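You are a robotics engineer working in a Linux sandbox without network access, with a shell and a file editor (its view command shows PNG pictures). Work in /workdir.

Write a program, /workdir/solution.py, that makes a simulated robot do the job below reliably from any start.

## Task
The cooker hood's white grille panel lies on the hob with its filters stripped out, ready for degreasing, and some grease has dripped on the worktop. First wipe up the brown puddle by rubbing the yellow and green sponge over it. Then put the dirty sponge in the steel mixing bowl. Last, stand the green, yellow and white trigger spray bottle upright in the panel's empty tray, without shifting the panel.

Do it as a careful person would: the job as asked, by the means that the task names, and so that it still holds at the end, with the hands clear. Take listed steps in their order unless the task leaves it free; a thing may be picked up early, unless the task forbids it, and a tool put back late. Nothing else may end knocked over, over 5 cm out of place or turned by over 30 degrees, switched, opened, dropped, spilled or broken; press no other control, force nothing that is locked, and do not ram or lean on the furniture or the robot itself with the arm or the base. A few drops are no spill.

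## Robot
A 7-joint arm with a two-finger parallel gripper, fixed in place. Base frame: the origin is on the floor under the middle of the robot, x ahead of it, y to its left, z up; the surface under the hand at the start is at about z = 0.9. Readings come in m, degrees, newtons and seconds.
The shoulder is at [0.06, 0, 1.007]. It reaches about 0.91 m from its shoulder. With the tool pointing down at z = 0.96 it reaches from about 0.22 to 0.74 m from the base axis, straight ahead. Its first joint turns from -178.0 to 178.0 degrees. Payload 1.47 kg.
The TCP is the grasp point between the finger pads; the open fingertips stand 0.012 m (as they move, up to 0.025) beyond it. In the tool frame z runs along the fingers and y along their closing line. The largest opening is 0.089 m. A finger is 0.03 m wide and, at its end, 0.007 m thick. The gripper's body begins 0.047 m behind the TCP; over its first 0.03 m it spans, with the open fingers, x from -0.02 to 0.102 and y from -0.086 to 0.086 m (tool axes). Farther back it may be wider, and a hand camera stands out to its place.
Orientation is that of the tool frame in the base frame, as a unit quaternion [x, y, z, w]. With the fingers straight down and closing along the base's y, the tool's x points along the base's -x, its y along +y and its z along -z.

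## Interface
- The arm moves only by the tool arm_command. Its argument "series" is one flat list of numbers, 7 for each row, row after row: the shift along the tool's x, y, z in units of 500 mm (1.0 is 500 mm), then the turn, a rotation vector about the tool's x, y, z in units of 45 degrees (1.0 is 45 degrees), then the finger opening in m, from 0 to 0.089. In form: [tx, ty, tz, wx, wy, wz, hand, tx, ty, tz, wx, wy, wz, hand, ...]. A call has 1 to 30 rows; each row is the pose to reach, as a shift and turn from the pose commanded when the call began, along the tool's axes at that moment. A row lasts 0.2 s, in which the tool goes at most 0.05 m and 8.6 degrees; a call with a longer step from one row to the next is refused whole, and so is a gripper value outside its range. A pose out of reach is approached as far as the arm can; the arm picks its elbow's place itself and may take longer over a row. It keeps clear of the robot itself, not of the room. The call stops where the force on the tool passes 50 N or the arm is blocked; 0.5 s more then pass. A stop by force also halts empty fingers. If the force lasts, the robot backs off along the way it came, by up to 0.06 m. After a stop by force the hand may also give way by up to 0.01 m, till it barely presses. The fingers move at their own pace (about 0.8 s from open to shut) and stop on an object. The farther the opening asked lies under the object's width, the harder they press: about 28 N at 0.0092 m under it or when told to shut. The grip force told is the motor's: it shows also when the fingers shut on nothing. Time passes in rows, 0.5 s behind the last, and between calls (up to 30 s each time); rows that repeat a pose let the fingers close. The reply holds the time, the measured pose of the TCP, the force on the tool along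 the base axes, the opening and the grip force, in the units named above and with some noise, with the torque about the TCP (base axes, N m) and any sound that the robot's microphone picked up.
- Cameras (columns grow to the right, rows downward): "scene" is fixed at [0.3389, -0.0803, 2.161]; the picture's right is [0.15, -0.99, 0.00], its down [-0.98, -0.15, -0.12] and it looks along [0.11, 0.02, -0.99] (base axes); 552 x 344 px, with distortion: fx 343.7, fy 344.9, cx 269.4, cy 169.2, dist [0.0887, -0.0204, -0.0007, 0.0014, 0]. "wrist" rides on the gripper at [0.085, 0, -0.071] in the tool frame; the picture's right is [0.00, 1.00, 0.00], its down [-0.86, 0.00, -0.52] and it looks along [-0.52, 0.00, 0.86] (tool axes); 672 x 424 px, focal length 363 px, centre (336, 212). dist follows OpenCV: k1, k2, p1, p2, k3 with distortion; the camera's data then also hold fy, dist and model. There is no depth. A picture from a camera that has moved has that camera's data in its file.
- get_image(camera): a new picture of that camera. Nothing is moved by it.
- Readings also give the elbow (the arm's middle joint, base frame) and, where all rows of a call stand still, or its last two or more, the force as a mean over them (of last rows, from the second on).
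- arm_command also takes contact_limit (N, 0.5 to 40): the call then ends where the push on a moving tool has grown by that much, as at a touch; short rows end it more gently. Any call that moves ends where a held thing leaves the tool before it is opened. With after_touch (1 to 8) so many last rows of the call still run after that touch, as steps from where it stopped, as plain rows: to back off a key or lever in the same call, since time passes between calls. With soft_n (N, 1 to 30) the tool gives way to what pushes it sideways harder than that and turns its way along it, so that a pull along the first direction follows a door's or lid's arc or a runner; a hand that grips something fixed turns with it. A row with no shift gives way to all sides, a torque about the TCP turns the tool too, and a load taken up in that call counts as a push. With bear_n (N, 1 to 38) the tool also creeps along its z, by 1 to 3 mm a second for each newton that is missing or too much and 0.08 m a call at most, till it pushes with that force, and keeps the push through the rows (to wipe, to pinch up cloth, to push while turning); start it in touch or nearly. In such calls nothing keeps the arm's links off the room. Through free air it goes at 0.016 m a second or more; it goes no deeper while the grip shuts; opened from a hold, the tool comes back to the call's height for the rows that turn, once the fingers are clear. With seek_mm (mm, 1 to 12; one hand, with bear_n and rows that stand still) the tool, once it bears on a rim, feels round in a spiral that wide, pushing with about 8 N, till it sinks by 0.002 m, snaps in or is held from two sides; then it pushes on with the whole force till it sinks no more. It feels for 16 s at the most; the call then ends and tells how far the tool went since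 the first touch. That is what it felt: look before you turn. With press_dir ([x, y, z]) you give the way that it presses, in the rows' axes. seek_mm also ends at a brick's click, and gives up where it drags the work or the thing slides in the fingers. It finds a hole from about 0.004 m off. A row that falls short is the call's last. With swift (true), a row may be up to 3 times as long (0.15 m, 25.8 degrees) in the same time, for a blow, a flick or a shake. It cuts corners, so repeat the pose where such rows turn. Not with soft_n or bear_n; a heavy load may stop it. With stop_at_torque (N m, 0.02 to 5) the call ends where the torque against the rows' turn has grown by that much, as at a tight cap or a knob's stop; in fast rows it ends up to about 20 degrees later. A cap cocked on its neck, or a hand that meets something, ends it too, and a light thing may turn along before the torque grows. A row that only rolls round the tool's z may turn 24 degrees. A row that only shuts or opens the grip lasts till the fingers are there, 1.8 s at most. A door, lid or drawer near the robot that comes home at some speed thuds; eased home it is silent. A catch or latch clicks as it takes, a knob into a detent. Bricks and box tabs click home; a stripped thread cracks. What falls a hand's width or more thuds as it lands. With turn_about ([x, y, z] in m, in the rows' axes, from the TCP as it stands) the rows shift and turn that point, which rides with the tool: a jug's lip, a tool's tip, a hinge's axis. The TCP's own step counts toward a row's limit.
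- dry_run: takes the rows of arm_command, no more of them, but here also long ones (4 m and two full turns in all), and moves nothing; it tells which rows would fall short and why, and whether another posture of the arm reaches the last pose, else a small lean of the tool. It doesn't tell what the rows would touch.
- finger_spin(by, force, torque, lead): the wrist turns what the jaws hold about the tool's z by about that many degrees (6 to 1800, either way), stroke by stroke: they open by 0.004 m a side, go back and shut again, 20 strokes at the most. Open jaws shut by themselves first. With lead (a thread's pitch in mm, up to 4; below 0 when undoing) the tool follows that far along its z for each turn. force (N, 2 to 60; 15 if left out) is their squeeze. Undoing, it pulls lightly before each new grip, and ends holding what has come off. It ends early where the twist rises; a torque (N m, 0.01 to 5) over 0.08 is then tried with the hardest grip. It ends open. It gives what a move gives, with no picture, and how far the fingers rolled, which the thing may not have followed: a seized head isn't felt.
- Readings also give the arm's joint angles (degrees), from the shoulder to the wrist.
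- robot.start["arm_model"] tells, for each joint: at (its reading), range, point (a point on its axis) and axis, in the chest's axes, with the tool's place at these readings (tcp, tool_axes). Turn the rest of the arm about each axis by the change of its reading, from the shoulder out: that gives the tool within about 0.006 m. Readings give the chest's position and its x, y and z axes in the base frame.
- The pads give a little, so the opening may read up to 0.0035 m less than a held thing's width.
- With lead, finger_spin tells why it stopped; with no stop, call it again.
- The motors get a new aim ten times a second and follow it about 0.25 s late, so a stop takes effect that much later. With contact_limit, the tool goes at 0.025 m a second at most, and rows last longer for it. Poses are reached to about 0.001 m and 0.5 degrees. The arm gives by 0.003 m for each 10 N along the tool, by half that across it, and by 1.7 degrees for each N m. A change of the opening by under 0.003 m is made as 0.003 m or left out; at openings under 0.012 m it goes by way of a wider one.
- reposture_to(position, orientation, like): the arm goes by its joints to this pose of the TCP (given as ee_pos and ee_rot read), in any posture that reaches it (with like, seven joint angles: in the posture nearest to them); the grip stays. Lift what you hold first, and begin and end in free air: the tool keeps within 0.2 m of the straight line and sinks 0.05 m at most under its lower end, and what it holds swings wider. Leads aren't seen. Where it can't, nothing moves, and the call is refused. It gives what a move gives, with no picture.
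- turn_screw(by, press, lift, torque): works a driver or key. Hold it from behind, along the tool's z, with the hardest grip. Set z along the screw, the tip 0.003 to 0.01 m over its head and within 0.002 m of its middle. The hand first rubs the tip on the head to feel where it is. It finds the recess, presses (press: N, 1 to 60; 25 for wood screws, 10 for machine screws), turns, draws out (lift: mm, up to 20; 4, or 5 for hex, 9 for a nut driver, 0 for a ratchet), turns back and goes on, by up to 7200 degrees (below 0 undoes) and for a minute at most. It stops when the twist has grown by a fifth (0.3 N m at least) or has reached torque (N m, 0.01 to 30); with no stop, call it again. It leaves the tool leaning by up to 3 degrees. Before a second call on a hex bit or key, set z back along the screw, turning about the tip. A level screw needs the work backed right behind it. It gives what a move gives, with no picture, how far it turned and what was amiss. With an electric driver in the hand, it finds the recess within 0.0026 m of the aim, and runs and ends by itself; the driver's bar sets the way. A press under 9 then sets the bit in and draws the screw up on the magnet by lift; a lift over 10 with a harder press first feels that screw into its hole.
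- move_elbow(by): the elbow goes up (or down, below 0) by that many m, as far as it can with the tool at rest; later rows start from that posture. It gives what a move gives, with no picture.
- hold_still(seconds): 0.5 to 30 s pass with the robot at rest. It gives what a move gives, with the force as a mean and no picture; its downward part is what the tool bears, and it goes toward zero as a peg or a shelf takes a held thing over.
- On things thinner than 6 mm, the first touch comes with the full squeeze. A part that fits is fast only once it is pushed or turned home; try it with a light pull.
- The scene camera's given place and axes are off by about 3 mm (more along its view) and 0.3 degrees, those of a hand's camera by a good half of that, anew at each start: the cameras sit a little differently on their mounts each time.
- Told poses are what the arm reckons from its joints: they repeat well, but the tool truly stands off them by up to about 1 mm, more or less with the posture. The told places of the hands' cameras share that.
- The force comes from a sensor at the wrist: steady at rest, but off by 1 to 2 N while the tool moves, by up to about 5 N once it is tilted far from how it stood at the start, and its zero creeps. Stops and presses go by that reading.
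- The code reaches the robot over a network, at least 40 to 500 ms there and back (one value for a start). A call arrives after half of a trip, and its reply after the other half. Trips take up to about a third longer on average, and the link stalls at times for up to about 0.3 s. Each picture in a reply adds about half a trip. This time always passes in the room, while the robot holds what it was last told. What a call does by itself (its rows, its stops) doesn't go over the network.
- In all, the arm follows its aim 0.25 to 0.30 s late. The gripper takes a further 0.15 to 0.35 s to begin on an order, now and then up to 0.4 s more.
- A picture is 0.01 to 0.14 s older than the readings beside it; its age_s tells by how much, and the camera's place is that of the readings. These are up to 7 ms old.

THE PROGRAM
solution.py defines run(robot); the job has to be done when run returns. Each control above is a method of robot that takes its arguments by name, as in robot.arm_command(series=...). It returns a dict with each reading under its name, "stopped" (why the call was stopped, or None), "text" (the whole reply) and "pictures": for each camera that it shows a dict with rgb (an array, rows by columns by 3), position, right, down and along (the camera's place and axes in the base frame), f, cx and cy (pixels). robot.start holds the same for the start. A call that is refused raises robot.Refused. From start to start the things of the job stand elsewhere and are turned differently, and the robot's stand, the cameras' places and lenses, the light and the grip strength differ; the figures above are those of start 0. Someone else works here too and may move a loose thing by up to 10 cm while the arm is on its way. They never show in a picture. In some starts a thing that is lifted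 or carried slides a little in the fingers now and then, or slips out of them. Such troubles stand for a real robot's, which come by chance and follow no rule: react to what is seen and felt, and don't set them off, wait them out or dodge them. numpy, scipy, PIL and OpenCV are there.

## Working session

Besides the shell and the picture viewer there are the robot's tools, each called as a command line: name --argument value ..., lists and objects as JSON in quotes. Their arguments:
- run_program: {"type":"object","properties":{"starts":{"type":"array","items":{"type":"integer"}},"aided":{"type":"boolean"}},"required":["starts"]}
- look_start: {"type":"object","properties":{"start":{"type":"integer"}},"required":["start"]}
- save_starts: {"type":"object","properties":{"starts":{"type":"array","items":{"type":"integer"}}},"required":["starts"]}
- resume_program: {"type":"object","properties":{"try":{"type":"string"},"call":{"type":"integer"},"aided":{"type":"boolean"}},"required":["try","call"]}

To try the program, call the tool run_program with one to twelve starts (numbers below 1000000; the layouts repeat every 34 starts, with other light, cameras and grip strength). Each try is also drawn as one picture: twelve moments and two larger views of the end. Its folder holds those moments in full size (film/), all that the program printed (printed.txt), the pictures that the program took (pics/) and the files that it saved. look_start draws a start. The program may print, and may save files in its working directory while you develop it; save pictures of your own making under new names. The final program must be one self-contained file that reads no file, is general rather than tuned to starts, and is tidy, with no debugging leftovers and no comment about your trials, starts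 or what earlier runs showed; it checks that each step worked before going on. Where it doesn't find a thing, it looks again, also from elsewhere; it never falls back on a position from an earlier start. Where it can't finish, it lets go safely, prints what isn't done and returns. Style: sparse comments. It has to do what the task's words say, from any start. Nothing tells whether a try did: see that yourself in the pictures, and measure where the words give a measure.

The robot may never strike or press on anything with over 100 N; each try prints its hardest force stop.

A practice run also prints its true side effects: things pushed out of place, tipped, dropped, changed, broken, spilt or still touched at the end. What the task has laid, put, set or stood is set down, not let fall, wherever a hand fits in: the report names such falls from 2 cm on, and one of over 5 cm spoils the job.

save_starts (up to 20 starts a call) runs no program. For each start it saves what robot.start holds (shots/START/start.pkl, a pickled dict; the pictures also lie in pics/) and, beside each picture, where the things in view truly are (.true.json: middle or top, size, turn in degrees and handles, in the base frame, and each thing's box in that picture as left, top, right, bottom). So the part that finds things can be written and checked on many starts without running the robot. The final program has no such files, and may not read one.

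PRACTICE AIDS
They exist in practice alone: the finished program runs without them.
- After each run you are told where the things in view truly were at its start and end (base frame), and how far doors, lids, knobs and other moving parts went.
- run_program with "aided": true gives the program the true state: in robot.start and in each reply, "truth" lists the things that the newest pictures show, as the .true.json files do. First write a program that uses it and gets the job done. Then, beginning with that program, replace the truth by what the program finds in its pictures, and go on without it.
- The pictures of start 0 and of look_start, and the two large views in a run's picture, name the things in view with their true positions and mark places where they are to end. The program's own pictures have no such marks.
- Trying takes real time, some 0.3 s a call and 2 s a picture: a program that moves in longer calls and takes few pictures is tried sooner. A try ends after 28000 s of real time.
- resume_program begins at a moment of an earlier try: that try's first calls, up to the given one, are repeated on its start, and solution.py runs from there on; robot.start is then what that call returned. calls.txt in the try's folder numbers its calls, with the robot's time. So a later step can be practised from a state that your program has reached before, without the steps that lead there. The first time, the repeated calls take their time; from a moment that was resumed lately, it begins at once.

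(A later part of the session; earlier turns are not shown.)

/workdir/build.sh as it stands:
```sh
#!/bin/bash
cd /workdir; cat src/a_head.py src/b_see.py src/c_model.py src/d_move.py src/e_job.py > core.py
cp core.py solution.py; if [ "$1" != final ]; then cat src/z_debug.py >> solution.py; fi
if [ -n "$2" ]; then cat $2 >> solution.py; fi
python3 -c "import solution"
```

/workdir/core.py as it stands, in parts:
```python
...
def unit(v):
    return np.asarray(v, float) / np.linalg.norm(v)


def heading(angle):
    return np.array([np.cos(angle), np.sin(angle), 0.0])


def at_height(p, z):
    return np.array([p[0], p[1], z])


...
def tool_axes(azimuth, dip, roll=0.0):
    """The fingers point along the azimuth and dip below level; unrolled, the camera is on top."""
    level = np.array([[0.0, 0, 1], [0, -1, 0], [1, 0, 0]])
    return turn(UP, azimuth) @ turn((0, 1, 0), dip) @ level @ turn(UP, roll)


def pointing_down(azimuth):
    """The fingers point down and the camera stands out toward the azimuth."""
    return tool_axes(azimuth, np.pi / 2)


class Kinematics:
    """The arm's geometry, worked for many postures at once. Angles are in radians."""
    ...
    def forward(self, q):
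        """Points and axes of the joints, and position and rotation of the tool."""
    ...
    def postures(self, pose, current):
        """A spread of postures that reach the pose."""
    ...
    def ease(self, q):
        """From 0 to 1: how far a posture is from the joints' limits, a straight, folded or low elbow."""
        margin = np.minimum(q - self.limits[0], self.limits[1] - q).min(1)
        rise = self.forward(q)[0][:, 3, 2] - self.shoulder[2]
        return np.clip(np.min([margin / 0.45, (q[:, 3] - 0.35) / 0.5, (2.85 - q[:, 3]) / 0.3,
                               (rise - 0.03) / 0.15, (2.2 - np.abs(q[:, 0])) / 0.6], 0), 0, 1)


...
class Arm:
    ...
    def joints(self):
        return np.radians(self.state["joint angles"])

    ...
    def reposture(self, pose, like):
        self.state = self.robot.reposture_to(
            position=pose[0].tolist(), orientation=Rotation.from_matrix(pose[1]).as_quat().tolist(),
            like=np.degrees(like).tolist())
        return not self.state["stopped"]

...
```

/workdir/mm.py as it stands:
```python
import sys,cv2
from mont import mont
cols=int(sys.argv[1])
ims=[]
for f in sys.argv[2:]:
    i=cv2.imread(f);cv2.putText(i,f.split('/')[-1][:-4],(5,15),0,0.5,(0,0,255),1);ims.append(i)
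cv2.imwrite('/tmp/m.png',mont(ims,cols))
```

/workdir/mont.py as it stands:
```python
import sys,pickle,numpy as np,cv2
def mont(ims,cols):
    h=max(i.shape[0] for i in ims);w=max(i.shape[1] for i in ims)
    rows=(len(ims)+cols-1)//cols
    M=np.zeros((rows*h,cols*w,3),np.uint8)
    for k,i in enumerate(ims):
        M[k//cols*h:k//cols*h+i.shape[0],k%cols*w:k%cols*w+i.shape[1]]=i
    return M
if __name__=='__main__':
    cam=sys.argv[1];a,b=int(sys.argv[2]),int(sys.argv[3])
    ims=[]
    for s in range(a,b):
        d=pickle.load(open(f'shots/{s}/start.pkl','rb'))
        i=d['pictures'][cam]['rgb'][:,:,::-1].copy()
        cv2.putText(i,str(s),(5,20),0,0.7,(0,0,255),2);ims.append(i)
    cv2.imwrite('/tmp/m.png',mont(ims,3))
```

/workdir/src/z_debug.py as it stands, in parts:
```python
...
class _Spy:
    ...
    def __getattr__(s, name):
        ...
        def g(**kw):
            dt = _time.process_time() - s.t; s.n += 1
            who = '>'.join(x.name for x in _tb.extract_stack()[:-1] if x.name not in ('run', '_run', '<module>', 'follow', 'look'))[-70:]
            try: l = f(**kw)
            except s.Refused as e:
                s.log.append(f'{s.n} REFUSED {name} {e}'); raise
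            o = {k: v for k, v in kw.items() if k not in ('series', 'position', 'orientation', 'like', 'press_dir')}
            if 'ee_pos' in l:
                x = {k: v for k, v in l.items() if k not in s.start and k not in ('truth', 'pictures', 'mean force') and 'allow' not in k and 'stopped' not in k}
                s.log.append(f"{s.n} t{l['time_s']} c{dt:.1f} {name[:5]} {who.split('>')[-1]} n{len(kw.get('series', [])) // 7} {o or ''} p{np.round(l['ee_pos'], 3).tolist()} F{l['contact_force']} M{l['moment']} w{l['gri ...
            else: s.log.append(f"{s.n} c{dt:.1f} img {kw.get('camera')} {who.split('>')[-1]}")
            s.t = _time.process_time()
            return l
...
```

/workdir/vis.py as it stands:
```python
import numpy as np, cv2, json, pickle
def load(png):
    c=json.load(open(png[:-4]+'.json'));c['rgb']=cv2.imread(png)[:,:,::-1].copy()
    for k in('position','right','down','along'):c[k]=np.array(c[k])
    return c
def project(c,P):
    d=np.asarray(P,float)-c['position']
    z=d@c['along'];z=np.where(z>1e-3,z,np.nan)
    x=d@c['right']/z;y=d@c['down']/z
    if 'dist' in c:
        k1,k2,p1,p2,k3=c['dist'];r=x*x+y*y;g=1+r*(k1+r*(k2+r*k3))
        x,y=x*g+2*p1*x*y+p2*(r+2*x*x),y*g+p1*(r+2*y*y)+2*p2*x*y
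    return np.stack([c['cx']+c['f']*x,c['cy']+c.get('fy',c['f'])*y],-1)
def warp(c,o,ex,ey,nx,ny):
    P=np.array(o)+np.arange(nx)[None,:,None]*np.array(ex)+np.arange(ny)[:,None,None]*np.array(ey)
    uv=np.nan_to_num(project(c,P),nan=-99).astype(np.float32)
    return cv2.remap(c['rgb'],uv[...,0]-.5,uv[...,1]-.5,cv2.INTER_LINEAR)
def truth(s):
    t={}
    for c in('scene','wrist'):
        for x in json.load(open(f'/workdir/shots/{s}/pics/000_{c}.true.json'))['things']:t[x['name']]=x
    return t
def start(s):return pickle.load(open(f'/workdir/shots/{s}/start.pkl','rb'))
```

```bash
cd /workdir && cat > /tmp/x1.py <<'E'

def run(robot):
    import json
    arm = Arm(robot); K = arm.kinematics; rng = np.random.default_rng(1); out = []
    while len(out) < 70:
        b = rng.uniform(-0.3, 0.9); r = rng.uniform(0.33, 0.5); z = rng.uniform(1.15, 1.27)
        pose = at_height(r * heading(b), z), (pointing_down(rng.uniform(-3.14, 3.14)) if rng.random() < 0.7 else tool_axes(b + rng.uniform(-.4, .4), rng.uniform(0.3, 1.2)))
        q = K.postures(pose, arm.joints); q = q[K.ease(q) > 0.5]
        if rng.random() < 0.75: q = q[q[:, 5] > 0]
        if not len(q): continue
        like = q[rng.integers(len(q))]; q0 = arm.joints; t0 = arm.state['time_s']
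        try: arm.reposture(pose, like); ok = True
        except robot.Refused as e: ok = False
        out.append(dict(q0=q0.tolist(), like=like.tolist(), ok=ok, q=arm.joints.tolist(), dt=arm.state['time_s'] - t0))
    json.dump(out, open('rep.json', 'w'))
E
./build.sh final /tmp/x1.py
```

```text
(no output)
```

run_program --starts '[9]' --aided true

```text
start 9: the program ran to its end; ended at 236 s after 70 calls; force stops 0; side effects: sponge was laid on the spill, not wiped over it; picture: runs/012_start9/film.png
truly, at the start (base frame, m): sponge middle [0.39, 0.278, 0.916]; steel mixing bowl middle [0.432, -0.27, 0.962], turned -172.0 degrees; degreaser spray bottle middle [0.804, -0.407, 1.019], turned 99.0 degrees; grille panel tray top [0.81, 0.0, 0.947], turned -90.0 degrees
truly, at the end (base frame, m): sponge middle [0.39, 0.278, 0.916]; steel mixing bowl middle [0.432, -0.27, 0.962], turned -172.0 degrees; degreaser spray bottle middle [0.804, -0.407, 1.019], turned 99.0 degrees; grille panel tray top [0.81, 0.0, 0.947], turned -90.0 degrees
truly, parts that move: oven mode dial turns from 0 (shut) to 270 (open) degrees: 0 at the start, 0 to 0 on the way, 0 at the end; front left knob turns from 0 (shut) to 170 (open) degrees: 0 at the start, 0 to 0 on the way, 0 at the end; front right knob turns from 0 (shut) to 170 (open) degrees: 0 at the start, 0 to 0 on the way, 0 at the end
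```

```bash
cd /workdir && python3 - <<'E'
import json,numpy as np
from core import *
from vis import start
K=Kinematics(start(9));R=json.load(open('runs/012_start9/rep.json'))
rows=[]
for r in R:
    q0,q1=np.array(r['q0']),np.array(r['like'])
    p=K.forward(q0+(q1-q0)*np.linspace(0,1,40)[:,None])[2]
    d=unit(p[-1]-p[0]);t=np.clip((p-p[0])@d,0,np.linalg.norm(p[-1]-p[0]))
    dev=np.linalg.norm(p-p[0]-t[:,None]*d,axis=1).max();sink=min(p[0,2],p[-1,2])-p[:,2].min()
    rows.append((r['ok'],round(dev,2),round(sink,3),int(np.degrees(np.abs(q1-q0).max())),int(np.degrees(np.abs(np.array(r['q'])-q1).max())) if r['ok'] else -1,round(r['dt'],1),int(np.sign(q0[5]*q1[5]))))
for x in sorted(rows,key=lambda x:(x[0],x[1])):print(*x,end=' | ')
E
```

```text
False 0.02 0.0 72 -1 0.0 1 | False 0.16 0.0 215 -1 0.0 1 | True 0.0 0.0 199 0 4.7 1 | True 0.0 0.0 204 2 4.8 1 | True 0.0 0.0 81 4 2.4 1 | True 0.0 0.0 267 1 6.0 1 | True 0.01 0.0 26 0 1.3 1 | True 0.01 0.0 34 0 1.5 1 | True 0.01 0.0 83 3 2.5 1 | True 0.01 0.0 266 1 6.2 1 | True 0.01 0.0 188 3 4.5 1 | True 0.01 0.0 267 2 6.0 1 | True 0.01 0.0 231 2 5.3 1 | True 0.01 0.0 283 1 6.4 1 | True 0.01 0.0 114 2 3.1 1 | True 0.01 0.0 149 4 3.7 1 | True 0.01 0.0 241 5 5.5 1 | True 0.01 0.0 150 0 3.8 1 | True 0.01 0.0 26 0 1.5 1 | True 0.02 0.0 154 179 4.4 1 | True 0.02 0.0 52 1 1.9 1 | True 0.02 0.0 48 0 1.8 1 | True 0.02 0.0 108 4 2.8 1 | True 0.02 0.0 93 0 2.6 1 | True 0.02 0.002 142 0 3.6 1 | True 0.02 0.0 127 1 3.4 1 | True 0.02 0.0 222 1 5.2 1 | True 0.02 0.0 212 1 5.0 1 | True 0.02 0.0 133 4 3.4 1 | True 0.02 0.0 59 2 1.9 1 | True 0.02 0.0 113 3 3.1 1 | True 0.03 0.0 130 6 3.4 1 | True 0.03 0.001 53 1 2.1 1 | True 0.03 0.0 174 4 4.1 1 | True 0.03 0.002 44 4 1.7 1 | True 0.04 0.0 86 0 2.5 1 | True 0.04 0.0 77 0 2.3 1 | True 0.04 0.0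 70 0 2.3 1 | True 0.04 0.0 65 2 2.1 1 | True 0.04 0.0 96 3 2.7 1 | True 0.04 0.0 147 2 3.7 1 | True 0.05 0.0 101 1 2.8 1 | True 0.05 0.006 59 0 2.0 1 | True 0.05 0.0 82 3 2.4 1 | True 0.05 0.0 154 3 3.7 1 | True 0.05 0.001 90 1 2.6 1 | True 0.05 0.0 127 3 3.2 1 | True 0.05 0.0 160 1 4.0 1 | True 0.05 0.0 126 4 3.2 1 | True 0.05 0.0 62 4 1.9 1 | True 0.06 0.0 104 0 2.9 1 | True 0.06 0.0 198 4 4.6 1 | True 0.06 0.0 67 1 2.1 1 | True 0.06 0.0 109 0 3.0 1 | True 0.06 0.0 125 0 3.3 1 | True 0.06 0.0 319 1 7.0 1 | True 0.06 0.0 117 2 3.0 1 | True 0.07 0.004 101 0 2.8 1 | True 0.07 0.0 77 0 2.4 1 | True 0.07 0.0 209 1 4.9 1 | True 0.08 0.0 62 2 2.1 1 | True 0.08 0.0 98 0 2.7 1 | True 0.08 0.0 175 0 4.3 1 | True 0.09 0.0 206 4 4.8 1 | True 0.09 0.0 125 0 3.3 1 | True 0.12 0.01 136 3 3.4 1 | True 0.13 0.0 106 1 3.0 1 | True 0.15 0.0 150 0 3.8 -1 | True 0.26 0.0 237 1 5.4 -1 | True 0.38 0.0 185 10 6.2 -1 | 
```

```bash
cd /workdir && python3 - <<'E'
import json,numpy as np
from core import *
from vis import start
K=Kinematics(start(9));R=json.load(open('runs/012_start9/rep.json'))
D=lambda q:np.round(np.degrees(q)).astype(int).tolist()
for r in R:
    if not r['ok'] or np.abs(np.array(r['q'])-r['like']).max()>0.15 or r['q0'][5]*r['like'][5]<0: print(r['ok'],D(r['q0']),D(r['like']),D(r['q']),r['dt'])
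print(sorted(int(np.degrees(r['like'][3])) for r in R))
print(sorted(int(np.degrees(r['like'][5])) for r in R))
print(sorted(int(np.degrees(r['like'][6])) for r in R))
E
```

```text
True [10, -22, -4, 105, -1, 97, 112] [-45, -54, 16, 123, 44, 75, -42] [-64, -27, 26, 94, -135, -79, 135] 4.4
True [-64, -27, 26, 94, -135, -79, 135] [-6, -1, -1, 78, 0, 104, -51] [-17, -1, 10, 77, 0, 104, -51] 6.200000000000001
True [-21, -28, 39, 104, 17, 98, 121] [62, -39, -13, 132, 118, -39, -117] [64, -39, -13, 132, 117, -40, -116] 5.400000000000006
True [64, -39, -13, 132, 117, -40, -116] [4, -46, 3, 146, -24, 31, 34] [3, -46, 4, 146, -23, 31, 33] 3.799999999999997
False [-35, -26, 20, 88, 10, 116, -111] [-50, -54, 35, 110, 31, 115, -38] [-35, -26, 20, 88, 10, 116, -111] 0.0
False [95, -59, -39, 97, -42, 127, -64] [-17, -41, 38, 108, 25, 105, 151] [95, -59, -39, 97, -42, 127, -64] 0.0
[62, 62, 74, 75, 77, 77, 77, 82, 83, 83, 84, 85, 87, 87, 88, 88, 88, 89, 90, 92, 92, 93, 94, 94, 94, 95, 96, 96, 96, 96, 97, 98, 98, 100, 101, 102, 102, 103, 104, 105, 105, 105, 105, 108, 108, 109, 109, 110, 111, 112, 113, 113, 122, 123, 126, 126, 132, 133, 136, 137, 137, 137, 138, 138, 141, 144, 145, 145, 146, 151]
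[-39, 26, 27, 31, 31, 34, 39, 55, 56, 57, 58, 58, 58, 59, 67, 67, 69, 71, 75, 79, 94, 94, 95, 96, 96, 97, 97, 98, 98, 98, 100, 100, 101, 101, 101, 102, 102, 103, 103, 104, 104, 104, 105, 105, 105, 105, 105, 105, 106, 106, 106, 107, 107, 108, 109, 109, 111, 111, 112, 112, 113, 113, 113, 115, 115, 115, 115, 116, 119, 129]
[-162, -155, -153, -149, -146, -142, -142, -117, -113, -108, -107, -102, -102, -76, -61, -61, -51, -42, -38, -31, -27, -18, -16, -14, -10, -9, -5, 1, 7, 11, 12, 14, 15, 16, 18, 18, 20, 24, 33, 33, 40, 42, 44, 45, 56, 57, 59, 66, 72, 73, 77, 83, 85, 86, 87, 97, 111, 112, 120, 122, 123, 125, 130, 134, 145, 151, 155, 155, 157, 161]
```

```bash
cd /workdir && python3 - <<'E'
d=open('src/z_debug.py').read()
d=d.replace("s.log.append(f'{s.n} REFUSED {name} {e}'); raise","s.log.append(f'{s.n} REFUSED {name} {e} ' + str({k: np.round(v, 3).tolist() for k, v in kw.items() if k != 'series'})); raise")
d=d.replace("            if 'ee_pos' in l:","            if 'like' in kw and np.abs(np.array(kw['like']) - l['joint angles']).max() > 15: o['OTHER POSTURE'] = np.round(kw['like']).tolist()\n            if 'ee_pos' in l:")
open('src/z_debug.py','w').write(d)
E
./build.sh
```

```text
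(no output)
```

run_program --starts '[1,11]'

```text
start 1: the program ran to its end; ended at 19 s after 15 calls; force stops 0; side effects: sponge is still touched; sponge was laid on the spill, not wiped over it; picture: runs/013_start1/film.png
truly, at the start (base frame, m): sponge middle [0.537, 0.207, 0.916]; steel mixing bowl middle [0.452, -0.161, 0.962], turned 5.0 degrees; degreaser spray bottle middle [0.74, -0.476, 1.019], turned 93.0 degrees; grille panel tray top [0.81, 0.0, 0.947], turned -90.0 degrees; oven temperature dial middle [0.297, -0.198, 0.806], turned to 0.0 degrees (shut 0.0, open 260.0); front left knob middle [0.665, -0.262, 0.92], turned to 0.0 degrees (shut 0.0, open 170.0)
truly, at the end (base frame, m): sponge middle [0.509, 0.26, 1.128]; steel mixing bowl middle [0.452, -0.161, 0.962], turned 5.0 degrees; degreaser spray bottle middle [0.74, -0.476, 1.019], turned 93.0 degrees; grille panel tray top [0.81, 0.0, 0.947], turned -90.0 degrees; large burner cap middle [0.735, 0.135, 0.924], turned -90.0 degrees; oven mode dial middle [0.297, 0.142, 0.806], turned to 0.0 degrees (shut 0.0, open 270.0); left pan support middle [0.85, 0.134, 0.925], turned -90.0 degrees
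truly, parts that move: oven temperature dial turns from 0 (shut) to 260 (open) degrees: 0 at the start, 0 to 0 on the way, 0 at the end; front left knob turns from 0 (shut) to 170 (open) degrees: 0 at the start, 0 to 0 on the way, 0 at the end; oven mode dial turns from 0 (shut) to 270 (open) degrees: 0 at the start, 0 to 0 on the way, 0 at the end; top drawer unit drawer slides from 0 (shut) to 475 (open) mm: 0 at the start, 0 to 0 on the way, 0 at the end
EXC ~~~~^^^^^^^^^^^^^^^^^^^^^^^^^^^^^^^^^^^^^^^^^^^^^^^^^^^
  File "solution.py", line 718, in go_to
    raise Trouble("there is no free way to a pose")
<run_path>.Trouble: there is no free way to a pose

start 11: the program ran to its end; ended at 89 s after 43 calls; force stops 0; side effects: none; picture: runs/013_start11/film.png
truly, at the start (base frame, m): sponge middle [0.44, 0.221, 0.916]; steel mixing bowl middle [0.388, -0.217, 0.962], turned -85.0 degrees; degreaser spray bottle middle [0.761, -0.38, 1.019], turned -161.0 degrees; grille panel tray top [0.76, 0.0, 0.947], turned -90.0 degrees
truly, at the end (base frame, m): sponge middle [0.401, -0.215, 0.924]; steel mixing bowl middle [0.388, -0.217, 0.962], turned -85.0 degrees; degreaser spray bottle middle [0.749, 0.016, 1.067], turned -117.0 degrees; spray trigger middle [0.76, 0.038, 1.153], turned to -0.0 degrees (shut 0.0, open 20.0); small burner cap middle [0.685, -0.078, 0.924], turned -90.0 degrees; large burner cap middle [0.685, 0.135, 0.924], turned -90.0 degrees; hood grille panel middle [0.782, 0.0, 0.998], turned -90.0 degrees; right pan support middle [0.798, -0.083, 0.925], turned -90.0 degrees; left pan support middle [0.8, 0.134, 0.925], turned -90.0 degrees; medium burner cap middle [0.91, -0.078, 0.924], turned -90.0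 degrees; medium burner cap middle [0.91, 0.135, 0.924], turned -90.0 degrees; front right knob middle [0.693, -0.262, 0.92], turned to 0.0 degrees (shut 0.0, open 170.0); back left knob middle [0.771, -0.262, 0.92], turned to 0.0 degrees (shut 0.0, open 170.0); back right knob middle [0.849, -0.262, 0.92], turned to 0.0 degrees (shut 0.0, open 170.0); right slide bolt middle [0.989, 0.244, 1.038], slid to 0.0 (shut 0.0, open 0.012); left slide bolt middle [0.989, -0.244, 1.038], slid to -0.0 (shut 0.0, open 0.012)
truly, parts that move: oven mode dial turns from 0 (shut) to 270 (open) degrees: 0 at the start, 0 to 0 on the way, 0 at the end; top drawer unit drawer slides from 0 (shut) to 475 (open) mm: 0 at the start, 0 to 0 on the way, 0 at the end; oven temperature dial turns from 0 (shut) to 260 (open) degrees: 0 at the start, 0 to 0 on the way, 0 at the end; front right knob turns from 0 (shut) to 170 (open) degrees: 0 at the start, 0 to 0 on the way, 0 at the end; back left knob turns from 0 (shut) to 170 (open) degrees: 0 at the start, 0 to 0 on the way, 0 at the end; kitchen door turns from 0 (shut) to 90 (open) degrees: 90 at the start, 90 to 90 on the way, 90 at the end; spray trigger turns from 0 (shut) to 20 (open) degrees: -0 at the start, -0 to -0 on the way, -0 at the end; left slide bolt slides from 0 (shut) to 12 (open) mm: 0 at the start, 0 to 0 on the way, -0 at the end
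```

```bash
cd /workdir && for s in 1 11; do grep -B1 'REFUSED\|OTHER' runs/013_start$s/log.txt | cut -c1-250 | head -14; done
```

```text
      find_bowl -> [ 0.461 -0.164  0.9  ]
13 REFUSED reposture_to it found no way there; nothing moved {'position': [0.401, 0.146, 1.044], 'orientation': [0.002, 1.0, 0.0, -0.0], 'like': [76.749, 16.997, -67.529, 94.51, -164.058, -79.25, 7.325]}
14 t18.9 c1.7 arm_c go_to n3  p[0.508,0.26,1.15] F[0.1,0.0,-0.4] M[0.01,0.03,0.0] w0.0423 g7.8 q[-2,14,41,72,-10,97,-129]  
15 REFUSED reposture_to it found no way there; nothing moved {'position': [0.401, 0.146, 1.044], 'orientation': [0.002, 1.0, 0.0, -0.0], 'like': [76.749, 16.997, -67.529, 94.51, -164.058, -79.25, 7.325]}
```

```bash
cd /workdir && python3 - <<'E'
import json,numpy as np
from core import *
from vis import start
K=Kinematics(start(9));R=json.load(open('runs/012_start9/rep.json'))
rows=[]
for r in R:
    q0,q1=np.array(r['q0']),np.array(r['like'])
    e=K.forward(q0+(q1-q0)*np.linspace(0,1,40)[:,None])[0][:,3]
    good=r['ok'] and np.abs(np.array(r['q'])-q1).max()<0.3
    rows.append((round(e[:,0].min(),3),good,e[e[:,0].argmin()].round(2).tolist()))
for x in sorted(rows)[:14]:print(x)
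E
python3 mm.py 2 shots/9/pics/000_scene.png shots/30/pics/000_scene.png
```

```text
(np.float64(-0.114), False, [-0.11, -0.02, 1.25])
(np.float64(-0.114), np.True_, [-0.11, -0.04, 1.25])
(np.float64(-0.114), np.True_, [-0.11, -0.03, 1.25])
(np.float64(-0.114), np.True_, [-0.11, -0.01, 1.25])
(np.float64(-0.114), np.True_, [-0.11, -0.01, 1.25])
(np.float64(-0.112), np.True_, [-0.11, -0.01, 1.25])
(np.float64(-0.104), np.True_, [-0.1, 0.07, 1.25])
(np.float64(-0.103), np.True_, [-0.1, 0.07, 1.24])
(np.float64(-0.097), np.True_, [-0.1, -0.06, 1.25])
(np.float64(-0.095), np.True_, [-0.09, -0.13, 1.23])
(np.float64(-0.094), np.True_, [-0.09, -0.13, 1.23])
(np.float64(-0.089), np.True_, [-0.09, 0.06, 1.26])
(np.float64(-0.089), np.True_, [-0.09, 0.06, 1.26])
(np.float64(-0.084), np.True_, [-0.08, -0.03, 1.27])
```

View /tmp/m.png

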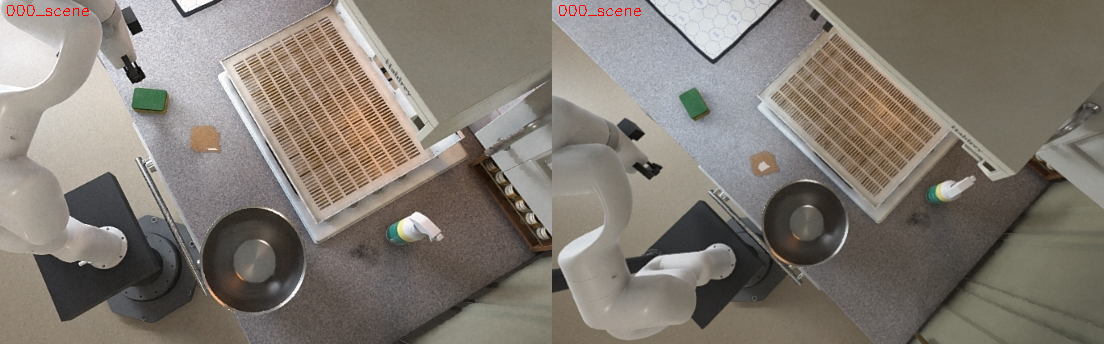

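```bash
cd /workdir && f=($(ls runs/011_start6/pics/*wrist.png | tail -4)); g=($(ls runs/011_start14/pics/*wrist.png | tail -4)); python3 mm.py 2 ${f[1]} ${f[2]} ${g[1]} ${g[2]}
```

```text
(no output)
```

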